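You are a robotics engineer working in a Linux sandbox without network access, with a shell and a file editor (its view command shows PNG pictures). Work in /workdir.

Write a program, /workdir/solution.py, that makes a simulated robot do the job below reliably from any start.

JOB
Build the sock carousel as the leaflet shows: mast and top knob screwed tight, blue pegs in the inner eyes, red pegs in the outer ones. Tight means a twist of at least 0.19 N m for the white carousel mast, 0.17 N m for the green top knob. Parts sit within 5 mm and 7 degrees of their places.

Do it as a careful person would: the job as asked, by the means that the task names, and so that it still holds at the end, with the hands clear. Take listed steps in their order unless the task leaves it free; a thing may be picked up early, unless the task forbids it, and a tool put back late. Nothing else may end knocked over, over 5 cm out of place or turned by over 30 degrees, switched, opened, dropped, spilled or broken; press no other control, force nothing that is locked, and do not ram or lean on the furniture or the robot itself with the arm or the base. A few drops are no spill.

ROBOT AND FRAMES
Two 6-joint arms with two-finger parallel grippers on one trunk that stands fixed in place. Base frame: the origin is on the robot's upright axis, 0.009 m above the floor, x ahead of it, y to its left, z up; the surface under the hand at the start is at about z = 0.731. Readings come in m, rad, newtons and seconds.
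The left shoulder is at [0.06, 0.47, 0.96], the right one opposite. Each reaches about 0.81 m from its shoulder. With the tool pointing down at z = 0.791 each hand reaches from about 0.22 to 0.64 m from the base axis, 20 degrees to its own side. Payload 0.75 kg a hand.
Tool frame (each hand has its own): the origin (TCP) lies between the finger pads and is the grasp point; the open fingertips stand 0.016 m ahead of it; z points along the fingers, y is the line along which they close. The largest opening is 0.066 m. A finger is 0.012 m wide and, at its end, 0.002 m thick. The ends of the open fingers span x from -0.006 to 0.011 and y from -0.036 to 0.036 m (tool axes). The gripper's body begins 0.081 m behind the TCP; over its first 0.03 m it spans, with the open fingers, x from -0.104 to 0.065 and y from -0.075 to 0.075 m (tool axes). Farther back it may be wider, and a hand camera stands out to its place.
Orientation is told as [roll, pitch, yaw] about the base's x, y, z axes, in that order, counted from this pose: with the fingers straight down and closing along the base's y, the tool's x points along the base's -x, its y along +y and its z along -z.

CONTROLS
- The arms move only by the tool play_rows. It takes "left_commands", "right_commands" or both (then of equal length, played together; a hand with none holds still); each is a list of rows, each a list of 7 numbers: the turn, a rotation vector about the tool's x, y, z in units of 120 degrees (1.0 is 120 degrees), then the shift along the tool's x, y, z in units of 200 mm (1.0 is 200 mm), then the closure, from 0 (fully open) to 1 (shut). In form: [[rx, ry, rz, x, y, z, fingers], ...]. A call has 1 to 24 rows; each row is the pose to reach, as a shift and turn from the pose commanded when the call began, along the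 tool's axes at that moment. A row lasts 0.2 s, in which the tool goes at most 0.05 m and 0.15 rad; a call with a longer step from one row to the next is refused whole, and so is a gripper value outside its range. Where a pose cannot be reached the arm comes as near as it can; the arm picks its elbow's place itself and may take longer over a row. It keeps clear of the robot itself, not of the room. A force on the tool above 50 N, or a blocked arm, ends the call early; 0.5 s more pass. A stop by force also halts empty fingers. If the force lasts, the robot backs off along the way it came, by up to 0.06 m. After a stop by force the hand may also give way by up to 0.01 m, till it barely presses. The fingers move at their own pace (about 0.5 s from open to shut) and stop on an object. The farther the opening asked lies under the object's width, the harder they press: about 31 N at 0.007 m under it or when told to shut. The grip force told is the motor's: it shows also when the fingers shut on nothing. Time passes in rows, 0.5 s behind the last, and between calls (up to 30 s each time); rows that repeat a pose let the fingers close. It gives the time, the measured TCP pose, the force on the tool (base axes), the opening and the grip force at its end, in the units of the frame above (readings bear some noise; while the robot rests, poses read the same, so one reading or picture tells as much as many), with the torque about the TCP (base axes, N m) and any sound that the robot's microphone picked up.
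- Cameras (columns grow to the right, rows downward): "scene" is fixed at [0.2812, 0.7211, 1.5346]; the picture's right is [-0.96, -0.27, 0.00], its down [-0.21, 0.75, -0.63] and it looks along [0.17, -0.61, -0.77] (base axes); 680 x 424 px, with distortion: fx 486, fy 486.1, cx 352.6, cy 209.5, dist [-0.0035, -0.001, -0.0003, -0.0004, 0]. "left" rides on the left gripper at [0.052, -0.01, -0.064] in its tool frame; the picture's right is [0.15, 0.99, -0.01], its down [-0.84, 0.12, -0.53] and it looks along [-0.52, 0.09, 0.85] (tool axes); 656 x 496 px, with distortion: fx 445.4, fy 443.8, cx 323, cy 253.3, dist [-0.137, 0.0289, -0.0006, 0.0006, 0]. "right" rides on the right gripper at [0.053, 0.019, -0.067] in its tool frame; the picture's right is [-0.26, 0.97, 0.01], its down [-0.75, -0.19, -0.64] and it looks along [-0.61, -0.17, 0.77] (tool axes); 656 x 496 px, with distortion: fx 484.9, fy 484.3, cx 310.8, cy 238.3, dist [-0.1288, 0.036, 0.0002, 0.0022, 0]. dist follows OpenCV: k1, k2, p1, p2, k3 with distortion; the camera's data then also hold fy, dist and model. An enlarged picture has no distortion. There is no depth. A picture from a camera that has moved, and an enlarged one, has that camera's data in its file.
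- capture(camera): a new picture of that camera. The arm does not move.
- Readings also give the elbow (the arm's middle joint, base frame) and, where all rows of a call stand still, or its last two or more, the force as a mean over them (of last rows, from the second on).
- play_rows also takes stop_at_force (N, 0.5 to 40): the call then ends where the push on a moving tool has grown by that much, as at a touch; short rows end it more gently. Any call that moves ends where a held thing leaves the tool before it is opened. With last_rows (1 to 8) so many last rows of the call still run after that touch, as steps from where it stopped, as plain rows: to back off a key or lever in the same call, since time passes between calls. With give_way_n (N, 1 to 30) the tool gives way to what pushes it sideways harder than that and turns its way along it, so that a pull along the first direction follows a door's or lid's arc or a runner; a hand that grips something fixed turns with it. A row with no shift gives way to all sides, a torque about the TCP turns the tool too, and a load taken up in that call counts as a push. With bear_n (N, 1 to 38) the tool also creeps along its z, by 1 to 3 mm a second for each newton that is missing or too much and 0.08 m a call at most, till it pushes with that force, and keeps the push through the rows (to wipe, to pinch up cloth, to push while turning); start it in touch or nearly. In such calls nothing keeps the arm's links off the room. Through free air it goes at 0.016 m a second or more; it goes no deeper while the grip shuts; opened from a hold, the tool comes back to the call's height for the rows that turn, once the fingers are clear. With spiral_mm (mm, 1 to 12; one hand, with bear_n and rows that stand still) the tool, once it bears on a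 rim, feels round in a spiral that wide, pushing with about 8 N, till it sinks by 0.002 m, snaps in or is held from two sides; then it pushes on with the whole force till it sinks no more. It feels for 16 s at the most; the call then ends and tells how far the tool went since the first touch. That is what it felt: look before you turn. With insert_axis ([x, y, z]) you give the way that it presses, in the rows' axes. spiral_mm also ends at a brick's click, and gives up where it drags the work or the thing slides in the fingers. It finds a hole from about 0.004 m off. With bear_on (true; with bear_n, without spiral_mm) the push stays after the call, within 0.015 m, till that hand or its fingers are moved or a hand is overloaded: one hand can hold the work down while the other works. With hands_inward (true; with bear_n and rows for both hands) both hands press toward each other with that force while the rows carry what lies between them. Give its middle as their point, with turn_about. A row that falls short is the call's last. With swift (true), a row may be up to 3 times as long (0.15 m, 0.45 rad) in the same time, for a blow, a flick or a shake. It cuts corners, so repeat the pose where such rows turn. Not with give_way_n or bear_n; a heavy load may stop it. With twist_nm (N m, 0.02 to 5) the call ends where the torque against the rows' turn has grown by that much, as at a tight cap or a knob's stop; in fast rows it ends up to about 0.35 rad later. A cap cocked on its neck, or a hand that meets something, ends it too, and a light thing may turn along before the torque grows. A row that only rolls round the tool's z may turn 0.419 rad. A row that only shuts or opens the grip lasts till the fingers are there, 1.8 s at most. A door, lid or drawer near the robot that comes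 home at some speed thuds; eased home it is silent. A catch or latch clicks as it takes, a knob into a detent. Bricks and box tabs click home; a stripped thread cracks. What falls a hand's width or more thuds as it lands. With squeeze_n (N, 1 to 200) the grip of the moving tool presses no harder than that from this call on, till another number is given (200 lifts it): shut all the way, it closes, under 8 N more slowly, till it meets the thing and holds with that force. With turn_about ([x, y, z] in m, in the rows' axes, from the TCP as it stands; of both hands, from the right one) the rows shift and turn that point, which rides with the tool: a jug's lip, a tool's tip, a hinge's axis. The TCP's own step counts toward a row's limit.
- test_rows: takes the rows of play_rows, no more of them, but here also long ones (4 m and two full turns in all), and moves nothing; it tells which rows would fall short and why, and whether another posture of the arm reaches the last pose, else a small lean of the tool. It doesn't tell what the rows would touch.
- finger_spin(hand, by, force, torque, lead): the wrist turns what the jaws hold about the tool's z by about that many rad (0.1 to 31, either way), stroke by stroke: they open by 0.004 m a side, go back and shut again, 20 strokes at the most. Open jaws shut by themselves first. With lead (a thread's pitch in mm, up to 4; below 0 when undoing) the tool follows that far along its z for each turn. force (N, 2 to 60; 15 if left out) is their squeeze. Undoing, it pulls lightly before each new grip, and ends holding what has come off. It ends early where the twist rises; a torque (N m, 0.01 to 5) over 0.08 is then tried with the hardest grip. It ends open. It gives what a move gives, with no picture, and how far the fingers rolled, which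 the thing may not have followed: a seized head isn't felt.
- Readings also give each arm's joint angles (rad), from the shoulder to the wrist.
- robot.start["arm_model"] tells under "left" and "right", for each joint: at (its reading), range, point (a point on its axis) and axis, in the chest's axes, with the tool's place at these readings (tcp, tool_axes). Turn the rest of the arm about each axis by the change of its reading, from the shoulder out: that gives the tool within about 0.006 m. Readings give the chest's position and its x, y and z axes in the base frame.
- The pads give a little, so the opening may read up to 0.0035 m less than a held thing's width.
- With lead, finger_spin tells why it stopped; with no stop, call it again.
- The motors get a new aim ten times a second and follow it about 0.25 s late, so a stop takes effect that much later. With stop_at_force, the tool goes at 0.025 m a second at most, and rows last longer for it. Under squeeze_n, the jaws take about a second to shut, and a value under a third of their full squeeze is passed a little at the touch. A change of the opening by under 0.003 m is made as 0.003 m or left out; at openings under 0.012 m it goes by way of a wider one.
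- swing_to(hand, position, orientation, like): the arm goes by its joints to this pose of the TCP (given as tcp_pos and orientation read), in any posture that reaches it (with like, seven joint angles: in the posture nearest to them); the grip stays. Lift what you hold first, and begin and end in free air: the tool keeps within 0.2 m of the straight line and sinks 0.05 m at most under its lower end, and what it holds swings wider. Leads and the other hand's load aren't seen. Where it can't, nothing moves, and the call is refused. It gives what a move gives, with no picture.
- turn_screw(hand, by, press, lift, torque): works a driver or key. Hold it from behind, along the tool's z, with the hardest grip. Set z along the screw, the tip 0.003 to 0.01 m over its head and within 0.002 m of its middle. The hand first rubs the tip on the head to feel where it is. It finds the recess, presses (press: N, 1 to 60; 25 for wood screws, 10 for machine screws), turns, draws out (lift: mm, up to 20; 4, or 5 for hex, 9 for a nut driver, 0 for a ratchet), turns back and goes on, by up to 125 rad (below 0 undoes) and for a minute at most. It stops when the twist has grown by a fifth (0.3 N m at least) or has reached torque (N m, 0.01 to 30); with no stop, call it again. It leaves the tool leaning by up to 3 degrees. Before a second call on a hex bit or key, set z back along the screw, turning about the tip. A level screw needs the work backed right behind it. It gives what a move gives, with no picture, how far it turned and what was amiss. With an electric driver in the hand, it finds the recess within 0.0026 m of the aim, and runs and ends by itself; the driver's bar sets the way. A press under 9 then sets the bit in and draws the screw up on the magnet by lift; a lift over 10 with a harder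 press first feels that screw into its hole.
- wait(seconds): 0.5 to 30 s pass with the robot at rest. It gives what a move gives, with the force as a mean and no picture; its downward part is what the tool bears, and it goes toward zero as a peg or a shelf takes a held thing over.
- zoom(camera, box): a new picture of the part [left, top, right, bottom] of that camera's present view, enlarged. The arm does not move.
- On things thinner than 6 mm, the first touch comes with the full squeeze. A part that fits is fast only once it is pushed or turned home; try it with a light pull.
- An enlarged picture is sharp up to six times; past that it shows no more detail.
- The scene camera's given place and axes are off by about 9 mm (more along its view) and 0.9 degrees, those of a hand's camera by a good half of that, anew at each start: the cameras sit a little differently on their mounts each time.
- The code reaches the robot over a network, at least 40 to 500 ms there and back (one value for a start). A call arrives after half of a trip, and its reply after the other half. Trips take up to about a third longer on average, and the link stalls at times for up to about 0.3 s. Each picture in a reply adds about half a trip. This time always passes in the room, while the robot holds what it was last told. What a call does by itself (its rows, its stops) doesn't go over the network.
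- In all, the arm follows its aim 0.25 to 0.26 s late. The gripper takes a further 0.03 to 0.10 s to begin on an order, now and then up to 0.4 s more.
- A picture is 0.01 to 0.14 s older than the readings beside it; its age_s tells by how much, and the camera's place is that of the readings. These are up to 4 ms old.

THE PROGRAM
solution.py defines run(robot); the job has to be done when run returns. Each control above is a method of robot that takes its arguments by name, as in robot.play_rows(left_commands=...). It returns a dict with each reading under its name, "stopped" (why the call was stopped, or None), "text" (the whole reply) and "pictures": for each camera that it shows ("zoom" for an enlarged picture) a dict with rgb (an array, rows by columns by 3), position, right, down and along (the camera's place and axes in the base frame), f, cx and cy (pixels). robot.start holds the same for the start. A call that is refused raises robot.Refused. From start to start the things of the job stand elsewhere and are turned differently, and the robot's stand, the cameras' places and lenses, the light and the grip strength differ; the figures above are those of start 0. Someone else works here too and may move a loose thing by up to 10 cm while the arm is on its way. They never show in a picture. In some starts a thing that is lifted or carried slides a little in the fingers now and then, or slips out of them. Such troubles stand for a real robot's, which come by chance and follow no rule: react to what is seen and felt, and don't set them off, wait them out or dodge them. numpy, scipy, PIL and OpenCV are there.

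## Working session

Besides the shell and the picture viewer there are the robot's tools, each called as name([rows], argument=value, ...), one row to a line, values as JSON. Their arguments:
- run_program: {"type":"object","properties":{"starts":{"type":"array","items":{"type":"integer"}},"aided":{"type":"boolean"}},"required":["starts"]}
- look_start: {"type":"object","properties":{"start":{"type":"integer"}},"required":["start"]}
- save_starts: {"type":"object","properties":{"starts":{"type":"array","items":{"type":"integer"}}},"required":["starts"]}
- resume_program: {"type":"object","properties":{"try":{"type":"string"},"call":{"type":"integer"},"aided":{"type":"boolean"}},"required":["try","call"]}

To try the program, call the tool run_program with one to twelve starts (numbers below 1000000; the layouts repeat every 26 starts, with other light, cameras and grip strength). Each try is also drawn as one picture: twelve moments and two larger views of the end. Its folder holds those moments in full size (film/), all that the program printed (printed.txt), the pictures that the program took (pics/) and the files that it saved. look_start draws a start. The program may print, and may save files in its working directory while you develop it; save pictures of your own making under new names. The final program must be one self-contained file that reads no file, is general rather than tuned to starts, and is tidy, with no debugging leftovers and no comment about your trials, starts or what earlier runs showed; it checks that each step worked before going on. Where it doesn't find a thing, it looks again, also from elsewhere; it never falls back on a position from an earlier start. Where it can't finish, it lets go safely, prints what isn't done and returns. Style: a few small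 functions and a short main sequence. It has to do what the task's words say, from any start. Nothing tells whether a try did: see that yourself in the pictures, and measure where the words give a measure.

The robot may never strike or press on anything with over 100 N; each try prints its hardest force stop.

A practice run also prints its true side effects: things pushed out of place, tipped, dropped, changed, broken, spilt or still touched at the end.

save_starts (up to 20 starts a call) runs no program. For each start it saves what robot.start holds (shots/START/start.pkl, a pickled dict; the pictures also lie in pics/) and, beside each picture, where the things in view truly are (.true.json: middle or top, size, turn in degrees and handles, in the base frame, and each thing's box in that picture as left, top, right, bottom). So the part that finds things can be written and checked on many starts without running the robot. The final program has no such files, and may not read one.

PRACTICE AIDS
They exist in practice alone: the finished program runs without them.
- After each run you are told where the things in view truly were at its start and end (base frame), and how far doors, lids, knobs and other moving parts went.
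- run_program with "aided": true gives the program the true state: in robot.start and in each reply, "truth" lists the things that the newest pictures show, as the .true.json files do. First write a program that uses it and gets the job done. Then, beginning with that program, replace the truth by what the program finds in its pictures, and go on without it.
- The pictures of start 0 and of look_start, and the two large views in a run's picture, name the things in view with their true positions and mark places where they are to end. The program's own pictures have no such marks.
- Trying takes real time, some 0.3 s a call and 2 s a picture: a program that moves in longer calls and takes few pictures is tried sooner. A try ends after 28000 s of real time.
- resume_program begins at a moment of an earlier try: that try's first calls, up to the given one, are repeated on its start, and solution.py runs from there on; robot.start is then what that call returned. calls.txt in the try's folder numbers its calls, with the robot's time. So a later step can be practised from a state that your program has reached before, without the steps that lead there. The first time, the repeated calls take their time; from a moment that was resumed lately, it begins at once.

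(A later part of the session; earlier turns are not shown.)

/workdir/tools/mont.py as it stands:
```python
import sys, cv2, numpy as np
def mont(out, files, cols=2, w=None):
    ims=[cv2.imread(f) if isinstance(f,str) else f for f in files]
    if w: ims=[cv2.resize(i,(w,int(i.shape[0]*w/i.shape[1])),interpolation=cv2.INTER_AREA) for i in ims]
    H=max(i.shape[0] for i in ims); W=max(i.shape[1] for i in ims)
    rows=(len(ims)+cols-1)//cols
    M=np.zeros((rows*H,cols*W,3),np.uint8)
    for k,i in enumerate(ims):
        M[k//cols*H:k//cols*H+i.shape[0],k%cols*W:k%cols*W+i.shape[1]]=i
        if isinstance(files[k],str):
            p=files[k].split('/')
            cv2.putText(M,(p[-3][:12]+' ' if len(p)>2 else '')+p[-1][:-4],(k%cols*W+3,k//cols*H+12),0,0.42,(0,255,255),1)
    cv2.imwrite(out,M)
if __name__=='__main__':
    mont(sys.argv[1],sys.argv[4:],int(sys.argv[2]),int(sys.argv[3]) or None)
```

View /workdir/runs/037_start0/film.png

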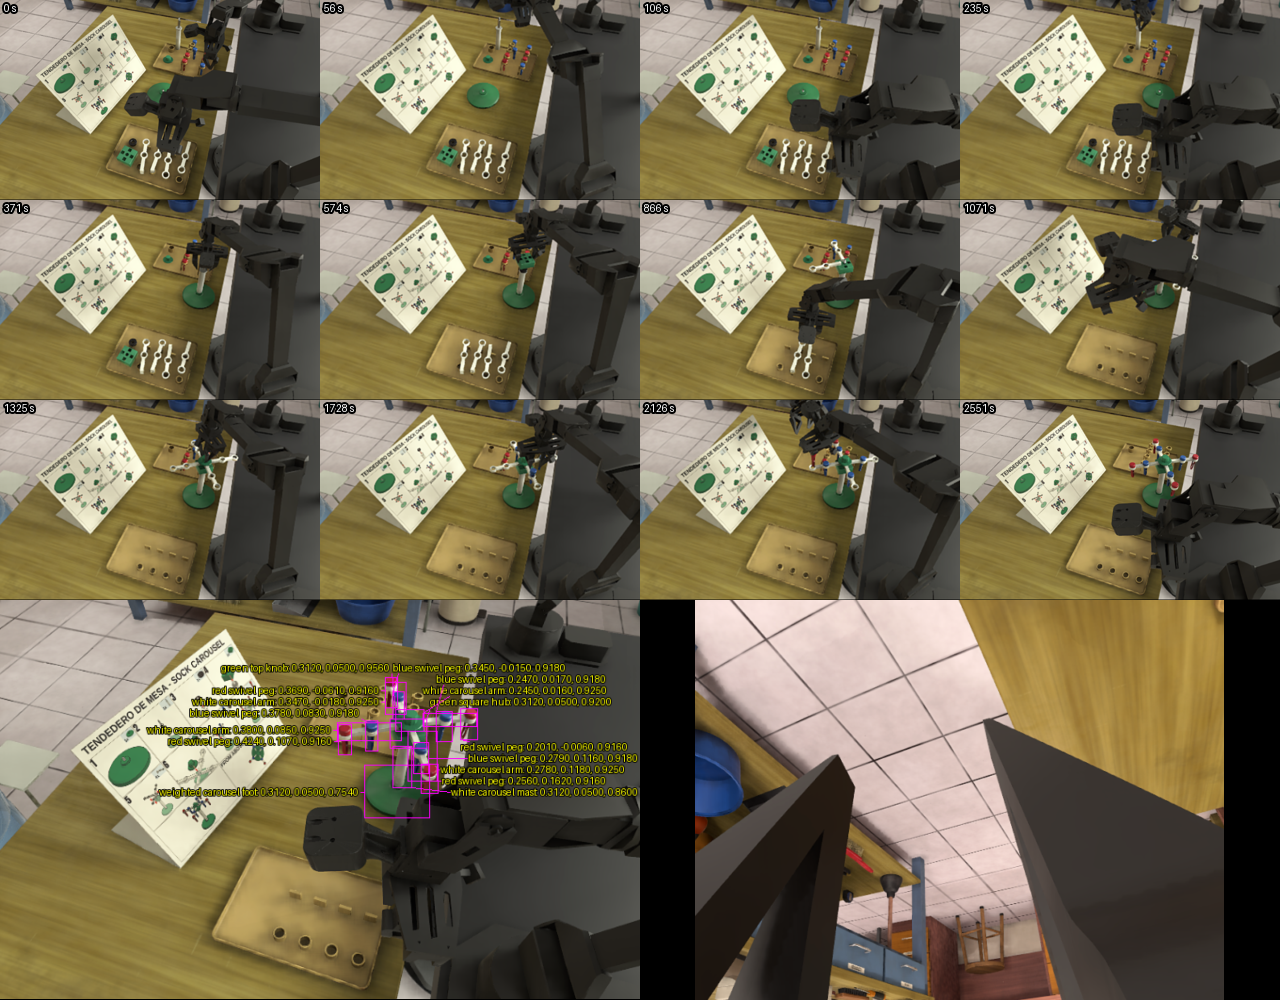

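```bash
cd /workdir; awk '$1>=79 && $1<=115' runs/037_start2/log.txt | cut -c1-220; echo; awk '$1>=438 && $1<=514' runs/037_start2/log.txt | cut -c1-200
```

```text
  79  126.6 get_bearings -> foot (597.0 62.6 750.1) scale 0.999 MAST(575.0 -276.1 817.2)/0/0.95 COLLAR(587.3 340.0 757.5)/1/0.85 HUB(572.2 424.5 766.6)/1/0.79 ARM(427.9 328.8 778.6)/1/0.91 ARM(379.5 339.0 777.2)/5/0.90 A
  79  126.6 advance CKPT white mast real 261
  79  126.6  best_stand -> (597.0 62.6 750.1) -> (396.0 78.0 750.1) gain 26.49
  79  126.6  approach FOOT left cost 1.2 at (594.3 64.2 795.2) tilt 31 q[-0.67  1.02  0.9   0.12  0.7  -0.22]
  85  170.6   fit FOOT 1.00 (0.4 0.9 -1.2) <0.0 -0.0 -0.2> err(2.5 -1.5 0.9)
  85  170.6   fit FOOT 1.00 (-0.1 -0.1 -0.0) <0.1 -0.2 -0.0> err(2.3 -1.6 0.8)
  87  172.7   fit FOOT 1.00 (-0.3 -0.0 -0.0) <0.0 -0.0 -0.3> err(2.1 -1.5 0.8)
  87  172.7   fit FOOT 0.99 (-0.1 -0.1 -0.0) <0.1 -0.2 0.0> err(2.0 -1.7 0.8)
  90  176.2  approach -> F[-16.2  14.4   3.3] T[-0.17 -0.17 -0.01] gap 44.0
  91  177.2  shut_on -> w 32.0 F[-3.3  1.7  3.6] T[0.37 0.11 0.12] gap 31.4
  98  186.5  NOTE play_rows stopped in row 3 (left hand): the held thing left the tool; the commanded pose is now the measured one
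 113  203.3  fit FOOT 0.02 (6.1 -2.0 1.8) <-0.0 -0.0 2.7> err(-136.9 4.9 2.6)
 113  203.3  fit FOOT 0.02 (0.4 -1.0 0.7) <0.1 1.4 -0.2> err(-136.1 3.9 3.3)
 113  203.3  FAILED in advance the carousel is not where it was
 113  203.3 free_hands 
 113  203.3 take_stock 

 438  759.1    fit FOOTx3 0.98 (-0.1 -0.4 0.1) <0.0 -0.0 -0.2> err(2.5 -2.6 1.8)
 438  759.1    fit MAST 1.00 (-0.2 -0.3 0.1) <0.3 0.1 0.0> err(2.3 -3.0 -0.6)
 438  759.1    fit HUB 0.98 (-0.4 -0.6 0.0) <0.5 -0.1 0.1> err(2.2 -2.8 -0.3)
 438  759.1    fit HUB 0.98 (-0.5 -0.6 -5.9) <0.5 0.0 0.1> err(2.1 -2.8 -0.2)
 438  759.1    fit HUB 0.28 (1.6 -0.6 -0.4) <-0.6 -0.6 0.2> err(4.2 -2.8 11.2)
 438  759.1    fit HUB 0.98 (-0.4 -0.7 5.9) <0.5 -0.1 0.1> err(2.2 -2.9 -0.5)
 438  759.1    fit HUB 0.33 (-2.3 -1.0 0.5) <-0.2 -0.3 0.1> err(0.2 -3.2 -11.9)
 438  759.1    fit HUB 0.98 (0.1 -0.1 -0.1) <0.0 -0.1 0.0> err(2.2 -2.8 -0.3)
 438  759.1   look_back -> rel(-1.6 0.3 -0.2) tilt 0.2
 438  759.1 advance CKPT white arms real 886
 438  759.1  approach ARM left cost 0.6 at (496.3 440.1 797.8) tilt 9 q[ 0.    0.51  1.77 -0.21  0.81  1.39]
 442  768.1   fit ARM 0.82 (0.2 0.7 -0.5) <-0.5 -0.8 -0.4> err(2.9 -1.7 0.3)
 444  770.1   fit ARM 0.78 (0.1 -0.2 -0.1) <-0.1 -0.2 0.0> err(3.0 -1.9 0.3)
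 446  772.7  approach -> F[ 1.2 -0.8  4.7] T[ 0.06  0.24 -0.08] gap 24.2
 447  773.7  shut_on -> w 12.0 F[4.1 0.2 3.6] T[ 0.05  0.18 -0.08] gap 10.9
 449  776.1  fit ARM 1.00 (-0.1 0.4 -0.2) <-0.4 1.6 -0.3> err(3.5 -1.3 0.6)
 449  776.1  put_on 
 452  784.1   line_up left cost 0.4 at (409.8 55.9 973.7) tilt 8 q[-0.88  0.58  1.02  0.03  1.41 -0.01] nudge(0.0 0.0 0.0)
 453  784.1    fit ARM 0.91 (-0.1 0.1 0.0) <0.0 0.1 -0.1> err(1.2 -2.9 -1.6)
 453  784.1    fit FOOTx4 0.98 (-0.6 -0.2 -0.1) <0.0 -0.0 -0.0> err(1.9 -2.8 1.7)
 453  784.1    fit HUB 1.00 (0.0 0.0 0.0) <-0.0 -0.0 -0.0> err(1.9 -2.7 -0.4)
 456  786.8    fit ARM 0.87 (-0.2 0.1 0.1) <0.3 0.0 0.1> err(0.9 -2.3 -1.8)
 456  786.8    fit FOOTx4 0.92 (0.0 0.1 -0.1) <0.0 -0.0 -0.2> err(1.9 -2.7 1.6)
 456  786.8    fit HUB 1.00 (-0.0 0.0 0.0) <0.1 0.0 0.0> err(1.9 -2.7 -0.5)
 457  788.5   line_up -> off(-0.2 0.5 28.4)
 460  792.1   lower -> left 0.4 off(0.3 0.1 0.4) <0.1 -0.2 0.2> F[  7.9 -10.4  11.5] T[0.29 0.3  0.05] gap 10.9
 461  792.1    fit ARM 0.21 (3.7 1.2 0.4) <-3.5 -1.3 3.9> err(6.1 -0.5 -0.5)
 461  792.1   has_entered -> False
 462  793.9   line_up left cost 0.4 at (409.8 55.9 973.7) tilt 8 q[-0.88  0.58  1.02  0.03  1.41 -0.01] nudge(0.0 0.0 0.0)
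 463  793.9    fit ARM 0.87 (0.1 -0.1 -0.1) <-0.1 -0.1 -0.0> err(1.6 -2.5 -1.5)
 463  793.9    fit FOOTx4 0.91 (0.3 0.2 0.2) <0.0 0.0 -0.3> err(2.2 -2.5 1.8)
 463  793.9    fit HUB 1.00 (-0.0 0.0 0.0) <0.1 0.1 0.0> err(2.2 -2.5 -0.3)
 470  800.4    settle 0.7 2.8 3.6 3.3 3.3 3.3 3.3 3.3 3.3 (-0.1 1.4 -3.0)
 470  800.4   line_up -> off(-0.1 1.4 26.0)
 473  804.2   lower -> left 0.8 off(0.2 0.5 0.8) <-0.1 -0.1 -0.0> F[ 1.2 -1.7  5.2] T[ 0.17  0.31 -0.02] gap 10.9
 474  804.2    fit ARM 0.21 (-0.2 1.0 1.6) <0.8 -2.5 0.8> err(1.7 -1.4 0.8)
 474  804.2   has_entered -> False
 475  806.1   line_up left cost 0.4 at (409.8 55.9 973.7) tilt 8 q[-0.88  0.58  1.02  0.03  1.41 -0.01] nudge(-1.2 1.4 0.0)
 476  806.1    fit ARM 0.87 (0.0 0.0 -0.0) <0.2 -0.2 0.0> err(1.7 -2.8 -1.3)
 476  806.1    fit FOOTx4 1.00 (-0.2 0.5 0.1) <0.0 0.0 -0.1> err(2.0 -2.0 1.9)
 476  806.1    fit HUB 1.00 (-0.0 0.0 0.0) <0.0 0.0 0.0> err(2.0 -2.0 -0.2)
 479  808.8    fit ARM 0.87 (-0.1 0.1 0.1) <0.2 0.0 0.1> err(1.8 -1.9 -2.7)
 479  808.8    fit FOOTx4 1.00 (-0.0 -0.1 -0.3) <0.0 -0.0 0.1> err(2.0 -2.2 1.6)
 479  808.8    fit HUB 1.00 (-0.0 0.0 0.0) <0.1 0.0 0.0> err(2.0 -2.2 -0.5)
 482  812.0   line_up -> off(0.3 0.3 28.9)
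 485  815.6   lower -> left 0.6 off(1.3 -1.2 0.5) <-0.4 -0.3 0.0> F[ 5.3 -6.1  8.6] T[0.08 0.23 0.03] gap 10.9
 486  815.6    fit ARM 0.24 (0.2 2.6 -3.8) <7.7 1.0 2.2> err(2.4 2.7 -6.4)
 486  815.6   has_entered -> False
 487  817.6   line_up left cost 0.4 at (409.8 55.9 973.7) tilt 8 q[-0.88  0.58  1.02  0.03  1.41 -0.01] nudge(1.2 -1.4 0.0)
 488  817.6    fit ARM 0.89 (0.2 -0.1 -0.1) <-0.1 -0.1 -0.0> err(1.7 -2.5 -1.2)
 488  817.6    fit FOOTx4 0.93 (0.3 -0.9 0.1) <0.0 -0.0 0.0> err(2.2 -3.0 1.8)
 488  817.6    fit HUB 1.00 (-0.0 0.1 0.0) <0.1 0.0 -0.0> err(2.2 -3.0 -0.4)
 491  820.4    fit ARM 0.85 (-0.0 0.0 0.0) <0.1 -0.0 0.0> err(2.1 -2.3 -1.7)
 491  820.4    fit FOOTx4 0.94 (-0.0 0.0 -0.1) <0.0 -0.0 -0.0> err(2.2 -3.0 1.6)
 491  820.4    fit HUB 1.00 (-0.0 0.1 0.0) <0.1 0.0 -0.0> err(2.2 -2.9 -0.5)
 492  822.0   line_up -> off(-0.4 -0.1 28.8)
 495  825.7   lower -> left 0.7 off(-1.1 1.3 0.7) <-0.0 0.1 -0.0> F[ 4.7 -6.2  8.2] T[0.27 0.12 0.01] gap 10.9
 496  825.7    fit ARM 0.36 (-0.4 0.4 0.2) <0.3 -0.5 -0.0> err(1.9 -1.3 -1.2)
 496  825.7   has_entered -> False
 497  827.7   line_up left cost 0.4 at (409.8 55.9 973.7) tilt 8 q[-0.88  0.58  1.02  0.03  1.41 -0.01] nudge(-1.4 -1.2 0.0)
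 498  827.7    fit ARM 0.89 (0.0 -0.0 -0.0) <0.0 -0.1 -0.1> err(2.0 -2.6 -1.7)
 498  827.7    fit FOOTx4 0.92 (0.4 -0.1 0.0) <0.0 -0.0 -0.3> err(2.6 -3.1 1.7)
 498  827.7    fit HUB 1.00 (0.0 0.0 -0.0) <0.0 0.0 -0.0> err(2.6 -2.0 -0.5)
 500  829.5    fit ARM 0.86 (0.1 -0.0 -0.1) <-0.1 -0.0 0.0> err(1.9 -2.9 -2.0)
 500  829.5    fit FOOTx4 0.90 (-0.1 -0.1 -0.1) <0.0 -0.0 0.0> err(2.5 -3.1 1.6)
 500  829.5    fit HUB 1.00 (0.0 0.0 0.0) <0.1 0.0 -0.0> err(2.5 -2.1 -0.5)
 501  831.1   line_up -> off(-0.3 0.0 28.0)
 504  834.7   lower -> left 0.6 off(0.5 0.8 0.6) <0.1 0.0 0.2> F[ 2.5 -3.5  7.5] T[0.26 0.23 0.01] gap 10.9
 505  834.7    fit ARM 0.14 (-0.7 0.5 0.4) <0.2 -0.2 0.2> err(0.8 -1.7 -1.2)
 505  834.7   has_entered -> False
 506  836.8   line_up left cost 0.4 at (409.8 55.9 973.7) tilt 8 q[-0.88  0.58  1.02  0.03  1.41 -0.01] nudge(1.4 1.2 0.0)
 507  836.8    fit ARM 0.86 (-0.2 0.1 0.1) <0.3 -0.0 0.0> err(1.1 -2.0 -2.0)
 507  836.8    fit FOOTx4 0.90 (-0.5 -0.2 0.1) <0.0 0.0 -0.4> err(2.0 -3.3 1.7)
 507  836.8    fit HUB 1.00 (-0.0 -0.0 0.0) <0.1 0.0 0.0> err(2.0 -2.3 -0.4)
 509  838.7    fit ARM 0.89 (0.1 -0.0 -0.0) <-0.0 -0.0 -0.0> err(2.1 -2.3 -2.0)
 509  838.7    fit FOOTx4 0.97 (-0.1 -0.3 -0.3) <-0.0 0.0 -0.0> err(1.9 -3.6 1.4)
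 509  838.7    fit HUB 1.00 (0.0 -0.0 -0.0) <0.0 0.0 0.0> err(1.9 -2.6 -0.7)
 510  840.3   line_up -> off(0.5 0.5 29.6)
 512  842.5   lower -> left 25.0 off(0.6 0.1 24.9) <-0.8 -0.9 -0.1> F[  9.8 -13.1  10.9] T[0.24 0.18 0.01] gap 10.9
 513  842.5    fit ARM 0.69 (-0.2 0.2 0.2) <0.3 0.1 0.1> err(1.7 -2.2 -1.1)
 513  842.5    fit FOOTx4 1.00 (0.0 -0.0 -0.1) <0.0 0.0 -0.7> err(1.9 -3.7 1.4)
 513  842.5    fit HUB 1.00 (-0.1 -0.0 0.1) <0.5 0.4 0.2> err(1.9 -2.7 -0.7)
 513  842.5   has_entered -> False
 514  845.0   FAILED in put_on the part would not go in
 514  845.0 free_hands 
 514  845.0 take_stock 
```

```bash
cd /workdir && R=runs/037_start2/fits; python tools/mont.py view/a.png 2 656 $R/0456_0.jpg $R/0461_0.jpg $R/0496_0.jpg $R/0505_0.jpg
```

```text
(no output)
```

View /workdir/view/a.png

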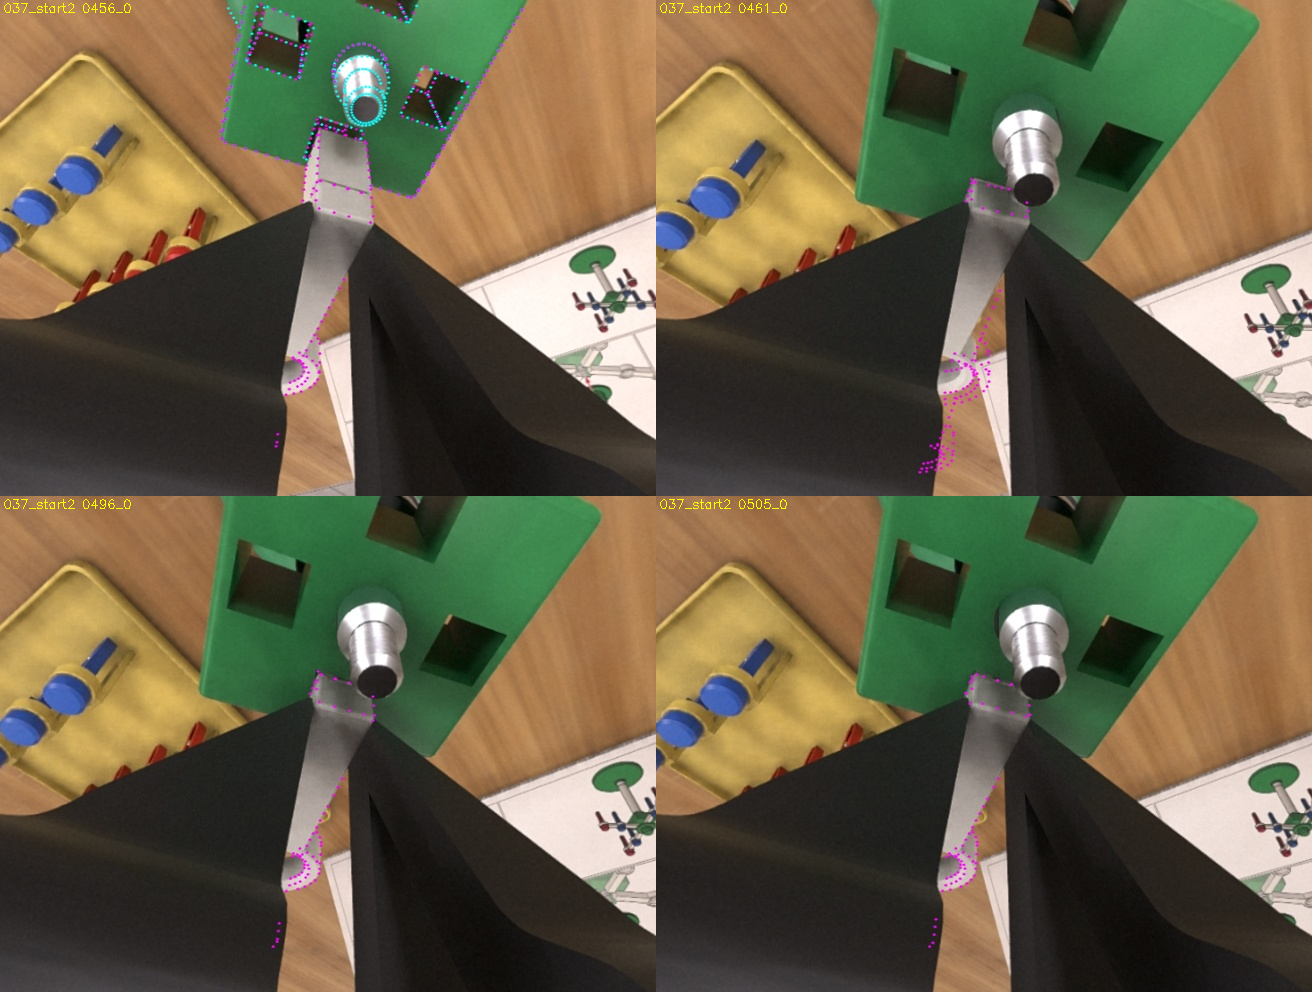

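```bash
cd /workdir && awk '$1>=976 && $1<=1060' runs/037_start2/log.txt | grep -v " fit " | cut -c1-420; echo; awk '$1>=1294' runs/037_start2/log.txt | cut -c1-200; echo;  awk '$1>=940 && $1<=996 || $1>=1072 && $1<1080' runs/037_start3/log.txt | cut -c1-200
```

```text
 976 1708.0   look_back -> rel(-0.2 -0.1 8.1) tilt 3.2
 976 1708.0 advance CKPT blue pegs real 2123
 976 1708.0  press_home 
 976 1708.0   approach PEG left cost 0.4 at (442.2 21.5 990.2) tilt 31 q[-0.87  0.47  1.23  0.02  0.91 -0.13]
 985 1724.0   approach -> F[-9.5 12.6 -2.2] T[0.12 0.23 0.02] gap 36.0
 986 1725.0   shut_on -> w 23.6 F[-3.9  3.8  1.6] T[0.29 0.13 0.02] gap 22.2
 999 1738.4   push 3/-6:19.1 6/-6:18.7 9/2:17.3 12/8:14.6 12/10:12.8 12/10:11.7 15/14:10.7 18/17:10.4 21/18:5.2 21/21:5.0 24/16:5.4 27/20:5.3 0/1:6.0 (-3.9 7.9 6.7)
1004 1743.4   look_back -> rel(-0.8 -0.3 2.7) tilt 7.5
1004 1743.4   approach PEG left cost 0.3 at (439.2 21.3 982.6) tilt 31 q[-0.87  0.47  1.26  0.01  0.87 -0.01]
1011 1753.5   approach -> F[-2.9  3.5  1.2] T[0.13 0.14 0.  ] gap 34.2
1012 1754.7   shut_on -> w 23.6 F[-7.6 10.4 -0.9] T[-0.07 -0.18  0.01] gap 22.1
1027 1770.1   NOTE play_rows stopped in row 2 (left hand): the force on the tool passed its limit at 50 N (the readings are from after the stop); the commanded pose is now the measured one
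1028 1771.1   push 3/-2:14.4 6/-8:14.8 9/3:13.1 9/5:11.8 12/8:9.4 12/8:6.7 12/10:4.4 12/14:3.6 15/11:2.7 18/17:2.8 21/17:2.8 24/19:3.0 27/19:3.2 30/26:3.2 33/3:3.9 0/-5:5.8 (-1.4 4.6 4.6)
1033 1776.1   look_back -> rel(-2.2 -0.2 3.7) tilt 0.9
1033 1776.1   approach PEG left cost 0.4 at (442.4 19.6 982.4) tilt 30 q[-0.87  0.49  1.22  0.03  0.9  -0.03]
1039 1784.5   approach -> F[-10.4  12.   -2.6] T[0.24 0.12 0.04] gap 34.1
1040 1785.5   shut_on -> w 23.6 F[-8.4  9.5  0.8] T[0.03 0.16 0.03] gap 22.1
1054 1799.8   NOTE play_rows stopped in row 2 (left hand): the force on the tool passed its limit at 50 N (the readings are from after the stop); the commanded pose is now the measured one
1055 1800.8   push 3/-5:13.8 6/-4:13.3 9/7:11.8 9/7:10.5 12/4:8.7 12/11:7.6 15/14:5.7 15/17:5.5 18/16:5.5 21/20:5.6 24/23:5.5 27/20:5.4 30/28:5.2 33/0:5.8 0/-2:8.3 (-3.4 4.8 6.8)
1060 1805.8   look_back -> rel(-1.4 -0.0 2.3) tilt 2.7
1060 1805.8 advance CKPT blue pegs real 2283
1060 1805.8  approach PEG right cost 1.0 at (409.5 -272.4 834.1) tilt 45 q[ 0.32  0.79  1.32  0.4   1.71 -2.64]

1294 2212.5    fit FOOTx14 0.68 (-0.2 0.2 0.0) <0.0 -0.0 -1.2> err(3.5 -0.1 3.6)
1294 2212.5    fit ARM 0.91 (-0.0 0.0 0.0) <0.1 -0.0 0.0> err(2.6 0.4 -0.1)
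1294 2212.5    fit PEG 0.69 (0.6 0.2 0.3) <3.1 -1.5 -7.2> err(2.3 0.5 -0.4)
1294 2212.5    fit PEG 0.43 (-3.1 -1.9 -1.5) <-1.0 1.5 -32.5> err(-2.2 -2.8 3.6)
1294 2212.5    fit PEG 0.40 (-1.1 -1.1 -0.7) <2.8 -0.3 2.6> err(0.1 -0.9 10.6)
1294 2212.5    fit PEG 0.82 (3.4 2.3 0.9) <2.4 -1.0 -1.9> err(4.9 2.4 -5.8)
1294 2212.5    fit PEG 0.35 (0.1 0.2 -0.0) <2.0 -0.7 -34.5> err(1.8 0.0 -12.8)
1294 2212.5    fit PEG 0.80 (-0.4 -0.2 0.7) <0.2 -0.4 2.3> err(4.6 2.3 -5.1)
1294 2212.5   look_back -> rel(-2.4 3.1 -4.4) tilt 2.9
1294 2212.5 advance CKPT red pegs real 2818
1294 2212.5  approach PEG right cost 1.7 at (498.1 -277.1 832.1) tilt 60 q[ 0.08  0.92  1.23  0.9   1.61 -2.28]
1298 2226.1   fit PEG 0.26 (2.3 -1.4 0.0) <0.3 0.2 -3.2> err(2.1 -0.9 1.4)
1298 2226.1   FAILED in approach a part is not where it was
1298 2226.1 END real 2827

 942 1769.7    fit PEG 0.98 (-0.1 0.0 -0.0) <-0.1 0.3 -1.0> err(-2.2 -1.8 1.6)
 951 1794.3    fit PEG 0.97 (0.0 -0.0 -0.0) <-0.0 -0.0 -0.3> err(-1.5 -2.0 0.6)
 951 1794.3    fit PEG/2p 0.85 (-0.8 3.5 -0.5) <-0.0 -0.5 -0.0> err(-2.1 1.5 0.1)
 951 1794.3    fit FOOTx12/2p 0.74 (0.3 0.0 -0.1) <-0.0 -0.0 0.2> err(-1.5 -1.8 3.5)
 951 1794.3    fit ARM/2p 0.87 (0.0 0.5 0.1) <0.3 -0.0 -0.2> err(-1.3 -2.5 0.7)
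 952 1804.0   line_up -> off(-0.6 -0.5 50.4)
 956 1809.5   lower -> left -0.5 off(-0.9 0.2 -0.6) <-0.1 0.1 0.1> F[1.6 1.9 4.6] T[-0.28  0.09  0.02] gap 22.6
 957 1809.5    fit PEG 0.87 (-0.1 0.1 -0.0) <0.0 0.5 1.0> err(-2.3 -1.8 1.0)
 957 1809.5    fit FOOTx12 0.83 (-0.9 0.4 0.8) <0.0 -0.0 -0.2> err(-2.4 -1.4 4.3)
 957 1809.5    fit ARM 0.83 (0.4 0.7 -1.0) <0.4 -0.0 -0.1> err(-2.1 -1.9 0.4)
 957 1809.5   has_entered -> True
 961 1814.6    fit FOOTx12 0.84 (-0.1 -0.2 -0.5) <0.0 -0.0 0.0> err(-2.5 -1.5 3.8)
 961 1814.6    fit ARM 0.76 (0.2 0.3 -0.6) <0.2 -0.0 -0.2> err(-2.4 -2.5 0.3)
 961 1814.6    fit PEG 0.31 (-3.7 -3.9 -1.0) <-0.5 -0.1 -0.4> err(-6.0 -6.3 11.4)
 961 1814.6    fit PEG 0.18 (-2.6 1.3 -0.1) <0.1 1.4 -5.9> err(-5.3 -0.8 18.3)
 961 1814.6    fit PEG 0.17 (-2.7 1.0 -0.1) <1.2 2.1 -1.9> err(-5.7 -0.8 24.3)
 961 1814.6    fit PEG 0.62 (-0.9 -1.8 -2.4) <1.7 1.1 -12.7> err(-3.5 -3.5 4.1)
 961 1814.6    fit PEG 0.89 (1.3 1.0 -0.4) <-1.7 2.6 -9.1> err(-1.9 -1.7 0.1)
 961 1814.6    fit PEG 0.90 (-0.1 0.1 -0.0) <0.5 0.6 4.3> err(-2.2 -1.5 0.1)
 961 1814.6   look_back -> rel(-1.1 1.1 4.3) tilt 3.5
 961 1814.6 advance CKPT blue pegs real 2402
 961 1814.6  press_home 
 961 1814.6   approach PEG right cost 0.2 at (368.9 -11.1 977.4) tilt 17 q[0.97 0.51 1.15 0.03 1.2  0.05]
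 966 1824.9    fit FOOTx13 0.90 (0.0 -0.0 0.3) <0.0 -0.0 -0.0> err(-2.5 -1.6 4.1)
 966 1824.9    fit PEG 0.85 (0.0 -0.1 -0.1) <-0.2 -0.0 -0.1> err(-2.2 -1.7 0.2)
 968 1827.7    fit FOOTx13 0.84 (-0.3 0.5 0.6) <0.0 0.0 0.0> err(-2.7 -1.1 4.7)
 968 1827.7    fit PEG 0.89 (-0.0 -0.1 0.0) <0.0 -0.0 0.1> err(-2.4 -1.1 0.9)
 971 1832.2   approach -> F[ 5.1  7.  -2.6] T[ 0.17 -0.13  0.03] gap 34.7
 972 1833.3   shut_on -> w 24.4 F[12.7 17.8  3.4] T[-0.26  0.08  0.04] gap 22.6
 985 1847.5   push 3/9:4.3 3/11:2.7 3/11:2.1 6/13:0.4 6/12:0.3 9/13:-0.2 12/14:-1.3 15/22:-1.7 18/21:-2.3 21/26:-3.1 24/33:-0.5 27/36:-0.5 0/2:1.0 (-5.7 0.7 -0.5)
 990 1852.8    fit FOOTx13 0.86 (0.8 -0.9 -0.4) <0.0 -0.0 -2.0> err(-2.0 -2.0 4.3)
 990 1852.8    fit ARM 0.96 (0.3 0.4 -0.7) <0.2 -0.0 -0.0> err(-2.4 -1.6 0.7)
 990 1852.8    fit PEG 0.97 (0.6 0.4 0.1) <1.2 -1.0 5.5> err(-1.6 -1.4 1.0)
 990 1852.8    fit PEG 0.99 (0.3 0.1 -5.4) <1.0 -0.8 7.3> err(-2.0 -1.8 1.5)
 990 1852.8    fit PEG 0.34 (-0.7 -1.2 -1.1) <0.1 0.1 5.8> err(-3.3 -3.4 11.8)
 990 1852.8    fit PEG 0.99 (1.6 1.5 4.7) <1.4 -1.1 -0.2> err(-0.5 -0.3 -0.3)
 990 1852.8    fit PEG 1.00 (1.9 0.7 0.3) <1.0 2.1 8.1> err(-1.3 -1.3 -10.7)
 990 1852.8    fit PEG 0.91 (0.1 -0.1 0.1) <-0.2 0.9 -0.3> err(-1.5 -1.5 -10.6)
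 990 1852.8   look_back -> rel(-0.3 1.9 -10.8) tilt 3.3
 990 1852.8   approach PEG right cost 0.5 at (368.7 -11.0 962.6) tilt 11 q[ 0.95  0.6   1.02  0.08  1.35 -0.07]
 993 1857.4    fit FOOTx13 0.74 (-0.2 0.2 -0.4) <0.0 0.0 0.0> err(-2.1 -1.8 3.9)
 993 1857.4    fit PEG 0.64 (2.9 5.2 -0.0) <-1.6 -0.5 2.0> err(1.4 3.4 -11.1)
 995 1863.8    fit FOOTx13 0.66 (0.2 0.0 0.5) <0.0 0.0 -0.0> err(-1.9 -1.8 4.3)
 995 1863.8    fit PEG 0.19 (0.4 0.1 0.1) <0.0 0.0 0.1> err(-1.1 -1.1 -10.5)
 995 1863.8    FAILED in approach the carousel is not where it was
 995 1863.8 free_hands 
 995 1863.8 take_stock 
1072 2001.0 take_stock -> foot (372.9 68.2 733.7) scale 1.033 PEG(536.2 -318.7 793.5)/1/0.77 PEG(525.3 -270.4 793.1)/1/0.77 PEG(514.6 -221.7 793.0)/1/0.71 PEG(434.6 -291.4 793.9)/2/0.70
1072 2001.0 advance CKPT blue pegs real 2599
1072 2001.0  press_home 
1072 2001.0   approach PEG left cost 0.9 at (295.9 72.3 960.7) tilt 11 q[-1.1   0.3   1.51  0.16  1.22 -0.59]
1078 2036.5    fit FOOTx13 0.72 (0.7 0.2 0.0) <0.0 -0.0 -0.2> err(-1.5 0.4 2.5)
1078 2036.5    fit PEG 0.00 (2.6 2.2 -0.1) <-0.2 1.2 2.2> err(1.3 2.1 -12.6)
1078 2036.5    FAILED in approach the carousel is not where it was
1078 2036.5 free_hands 
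1078 2036.5 take_stock 
```

```bash
cd /workdir && python tools/mont.py view/a.png 2 656 runs/037_start2/fits/1298_0.jpg runs/037_start3/fits/0995_0.jpg runs/037_start3/fits/1078_0.jpg runs/037_start3/fits/1153_0.jpg
```

```text
(no output)
```

View /workdir/view/a.png

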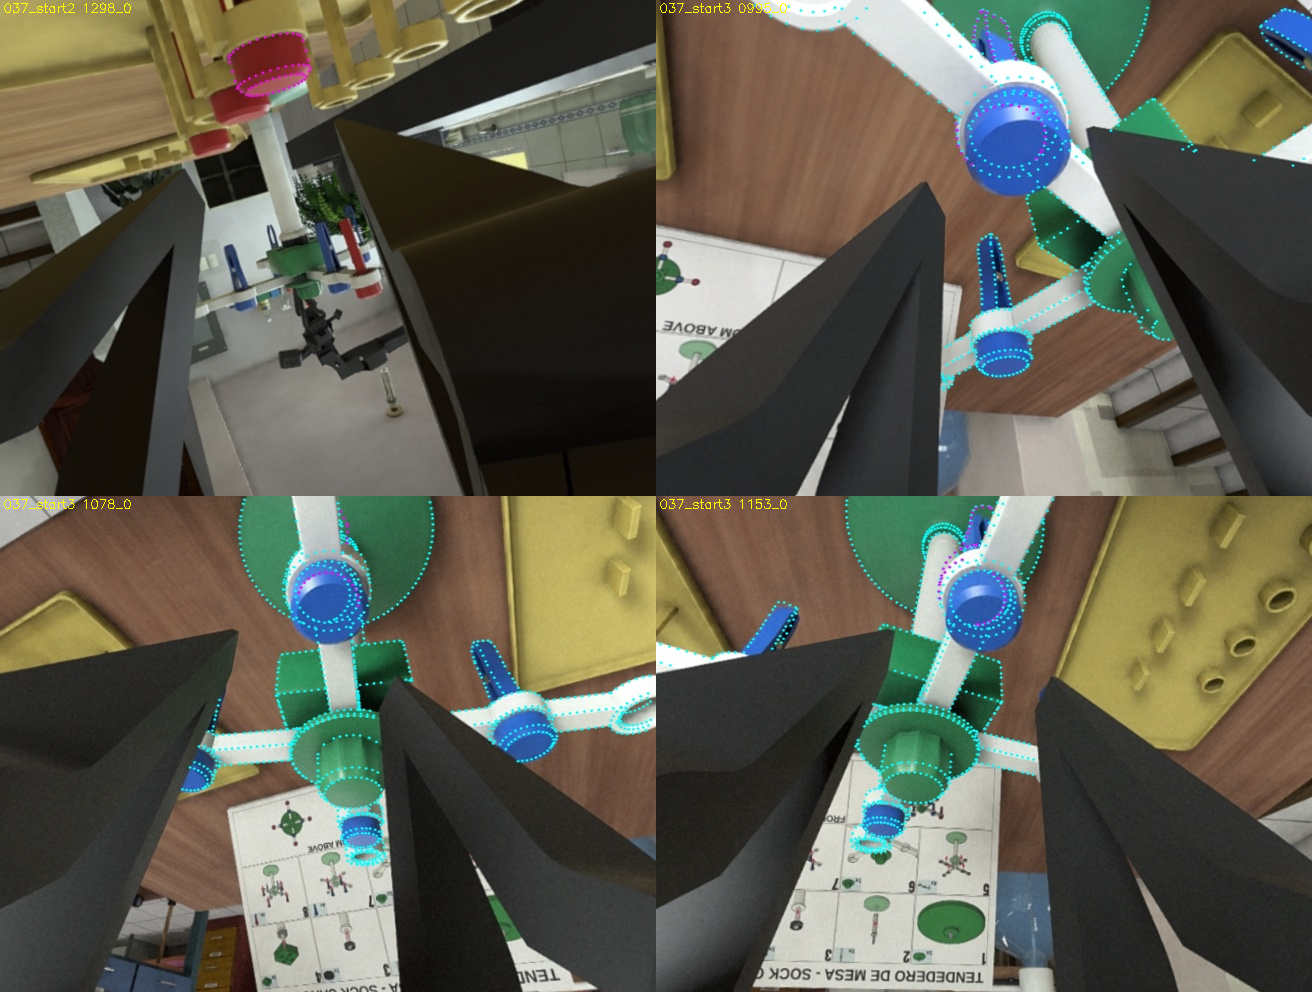

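```bash
cd /workdir && awk '$1>=322 && $1<=388' runs/037_start4/log.txt | cut -c1-200 | tail -n +10
```

```text
 322  631.8 advance CKPT white arms real 723
 322  631.8  approach ARM left cost 0.5 at (442.4 308.5 789.6) tilt 4 q[-0.43  0.51  1.81  0.09  0.85 -1.97]
 325  639.0   fit ARM 0.92 (-0.1 0.2 -0.7) <0.3 0.8 0.3> err(3.7 -2.2 -0.9)
 327  641.3   fit ARM 0.87 (-0.1 0.4 -0.4) <0.1 0.3 0.0> err(3.6 -1.7 -1.2)
 328  643.5  approach -> F[ 2.3 -1.6  5.3] T[0.08 0.29 0.14] gap 23.8
 329  644.7  shut_on -> w 11.3 F[ 0.9 -0.9  5.3] T[ 0.27  0.11 -0.04] gap 10.1
 331  647.3  fit ARM 0.98 (0.3 -0.4 1.1) <0.8 0.5 0.3> err(4.8 -1.9 0.4)
 331  647.3  put_on 
 334  657.0   line_up left cost 0.3 at (336.1 34.7 952.9) tilt 8 q[-1.    0.48  1.24 -0.01  1.28  0.  ] nudge(0.0 0.0 0.0)
 335  657.0    fit ARM 0.89 (-0.1 0.0 0.2) <-0.5 0.4 -0.2> err(2.3 -2.4 -0.9)
 335  657.0    fit FOOTx4 1.00 (0.2 -0.8 -0.6) <0.0 0.0 -0.2> err(3.3 -2.4 1.5)
 335  657.0    fit HUB 1.00 (-0.0 0.0 -0.0) <0.0 0.0 -0.0> err(3.3 -2.4 -1.2)
 338  660.4    fit ARM 0.86 (-0.1 0.0 0.1) <-0.0 0.0 -0.1> err(1.6 -2.4 -0.1)
 338  660.4    fit FOOTx4 1.00 (-0.1 -0.0 0.1) <0.0 0.0 0.0> err(3.2 -2.5 1.6)
 338  660.4    fit HUB 1.00 (-0.0 0.1 0.1) <0.1 0.1 0.0> err(3.1 -2.4 -1.1)
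 339  662.6   line_up -> off(-0.5 0.4 28.0)
 342  666.8   lower -> left 0.7 off(0.3 -0.5 0.7) <0.0 -0.1 0.0> F[ 1.8 -2.1  6. ] T[0.25 0.22 0.03] gap 10.1
 343  666.8    fit ARM 0.00 (-0.0 0.0 -0.0) <0.0 -0.0 0.0> err(1.9 -2.7 -0.4)
 343  666.8   has_entered -> False
 344  669.0   line_up left cost 0.3 at (336.1 34.7 952.9) tilt 8 q[-1.    0.48  1.24 -0.01  1.28  0.  ] nudge(0.0 0.0 0.0)
 345  669.0    fit ARM 0.86 (0.1 0.1 0.0) <0.1 -0.1 0.3> err(2.6 -2.2 -0.5)
 345  669.0    fit FOOTx4 1.00 (-0.1 -0.2 -0.5) <0.0 -0.0 0.7> err(3.1 -2.6 1.1)
 345  669.0    fit HUB 1.00 (-0.0 0.0 0.0) <0.1 0.0 0.0> err(3.0 -2.6 -1.6)
 349  673.3    fit ARM 0.86 (0.0 0.0 0.0) <-0.0 0.0 0.0> err(1.9 -2.6 0.3)
 349  673.3    fit FOOTx4 1.00 (0.3 -0.1 0.3) <0.0 0.0 -0.1> err(3.4 -2.7 1.4)
 349  673.3    fit HUB 1.00 (-0.0 0.1 0.1) <0.1 0.1 0.0> err(3.3 -2.7 -1.3)
 350  675.3   line_up -> off(-0.6 0.4 27.4)
 354  680.6   lower -> left 0.8 off(-0.0 -0.2 0.8) <-0.1 -0.2 0.2> F[ 3.6 -7.1  3.6] T[0.08 0.11 0.01] gap 10.1
 355  680.6    fit ARM 0.00 (-0.0 0.0 -0.0) <0.0 -0.0 -0.0> err(2.6 -2.1 -0.2)
 355  680.6   has_entered -> False
 356  682.8   line_up left cost 0.3 at (336.1 34.7 952.9) tilt 8 q[-1.    0.48  1.24 -0.01  1.28  0.  ] nudge(-1.0 1.5 0.0)
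 357  682.8    fit ARM 0.86 (0.1 0.2 0.2) <-0.0 0.0 0.3> err(1.8 -2.2 -0.4)
 357  682.8    fit FOOTx4 1.00 (-0.3 0.3 -0.1) <0.0 -0.0 0.5> err(3.0 -2.5 1.3)
 357  682.8    fit HUB 1.00 (-0.0 0.1 0.1) <0.1 0.1 0.0> err(3.0 -2.4 -1.3)
 358  684.9   line_up -> off(-0.7 0.3 28.0)
 360  687.5   lower -> left 22.5 off(1.4 -2.4 22.4) <-1.2 -0.7 0.1> F[ 4.6 -7.7 16.9] T[0.42 0.33 0.01] gap 10.1
 361  687.5    fit ARM 0.89 (-1.3 0.6 -0.8) <2.6 0.2 -0.6> err(1.7 -2.1 3.2)
 361  687.5    fit FOOTx4 0.85 (0.8 -0.5 -0.4) <0.0 0.0 -1.1> err(3.9 -2.9 1.0)
 361  687.5    fit HUB 0.85 (-0.1 0.1 0.0) <0.5 0.3 0.3> err(3.8 -2.8 -1.8)
 361  687.5   has_entered -> False
 362  689.9   line_up left cost 0.3 at (336.1 34.7 952.9) tilt 8 q[-1.    0.48  1.24 -0.01  1.28  0.  ] nudge(1.0 -1.5 0.0)
 363  689.9    fit ARM 0.92 (0.2 0.1 -0.4) <0.4 0.4 0.3> err(1.3 -2.8 1.8)
 363  689.9    fit FOOTx4 1.00 (-1.0 0.7 -0.2) <-0.0 -0.0 1.4> err(2.9 -2.2 0.8)
 363  689.9    fit HUB 1.00 (-0.0 0.0 0.0) <0.1 0.1 0.0> err(2.9 -2.2 -1.9)
 366  693.2    fit ARM 0.92 (0.1 0.1 0.0) <-0.0 0.2 0.1> err(1.7 -2.8 2.3)
 366  693.2    fit FOOTx4 0.99 (0.1 -0.4 0.6) <0.0 -0.0 0.1> err(3.0 -2.6 1.4)
 366  693.2    fit HUB 0.99 (-0.1 0.1 0.1) <0.1 0.1 0.0> err(2.9 -2.5 -1.2)
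 368  696.2   line_up -> off(0.7 0.1 28.4)
 372  701.6   lower -> left 1.7 off(-0.4 1.7 1.7) <0.1 -0.1 -0.0> F[ 1.5 -1.9 10.6] T[ 0.35  0.15 -0.03] gap 10.1
 373  701.6    fit ARM 0.38 (-1.7 -0.4 -1.0) <5.2 -5.5 -4.6> err(0.9 -2.4 1.2)
 373  701.6   has_entered -> False
 374  703.8   line_up left cost 0.3 at (336.1 34.7 952.9) tilt 8 q[-1.    0.48  1.24 -0.01  1.28  0.  ] nudge(-1.5 -1.0 0.0)
 375  703.8    fit ARM 0.92 (-0.1 -0.2 -0.2) <-0.1 -0.0 -0.2> err(1.4 -2.6 1.6)
 375  703.8    fit FOOTx4 0.99 (0.0 -0.9 0.0) <0.0 0.0 -1.3> err(3.1 -3.4 1.4)
 375  703.8    fit HUB 1.00 (-0.0 -0.0 -0.0) <0.1 0.1 0.0> err(3.1 -2.5 -1.3)
 377  706.0    fit ARM 0.90 (-0.0 -0.0 -0.0) <0.0 -0.0 -0.1> err(2.1 -2.5 1.7)
 377  706.0    fit FOOTx4 0.87 (-0.0 0.3 0.2) <-0.0 0.0 0.1> err(3.0 -3.1 1.6)
 377  706.0    fit HUB 0.94 (-0.0 -0.1 -0.0) <0.2 0.1 0.1> err(3.0 -2.2 -1.1)
 378  707.9   line_up -> off(-0.3 0.2 27.8)
 382  713.3   lower -> left 6.5 off(2.2 -0.4 6.5) <-0.4 -0.6 0.0> F[ 1.1 -3.1 15. ] T[ 0.21  0.08 -0.03] gap 10.1
 383  713.3    fit ARM 0.58 (0.9 -0.1 -0.3) <3.3 -3.6 0.7> err(5.1 -2.5 3.5)
 383  713.3    fit FOOTx4 0.77 (0.8 -1.0 0.0) <0.0 0.0 -1.3> err(3.9 -3.1 0.6)
 383  713.3    fit HUB 0.86 (-0.1 -0.0 0.1) <0.5 0.3 0.3> err(3.7 -2.2 -1.9)
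 383  713.3   has_entered -> True
 387  718.7    fit FOOTx4 0.97 (-0.8 0.8 -0.2) <-0.0 -0.0 1.2> err(3.0 -2.3 1.4)
 387  718.7    fit HUB 0.99 (0.1 -0.1 -0.0) <0.5 0.3 0.1> err(3.1 -2.5 -1.3)
 387  718.7    fit ARM 0.91 (0.3 2.1 -0.8) <2.9 -0.4 1.9> err(2.9 -1.8 -1.2)
 387  718.7    fit ARM 0.95 (-0.8 1.6 -0.6) <0.9 -5.8 0.8> err(2.5 -2.8 6.2)
 387  718.7    fit ARM 0.88 (-1.0 0.4 -1.9) <3.0 -7.9 0.8> err(2.5 -3.7 10.8)
 387  718.7    fit ARM 0.92 (3.0 -0.9 1.2) <-1.1 1.3 1.4> err(5.3 -5.6 -4.7)
 387  718.7    fit ARM 0.65 (3.3 0.3 1.4) <-0.4 6.0 2.1> err(5.0 -4.2 -11.2)
 387  718.7    fit ARM 0.87 (-1.0 1.9 0.0) <2.8 0.2 0.8> err(1.5 -0.3 5.6)
 387  718.7   look_back -> rel(-3.4 -0.7 6.2) tilt 6.7
 387  718.7   FAILED in put_on the part did not stay in its seat
 387  718.7 free_hands 
 387  718.7 take_stock 
```

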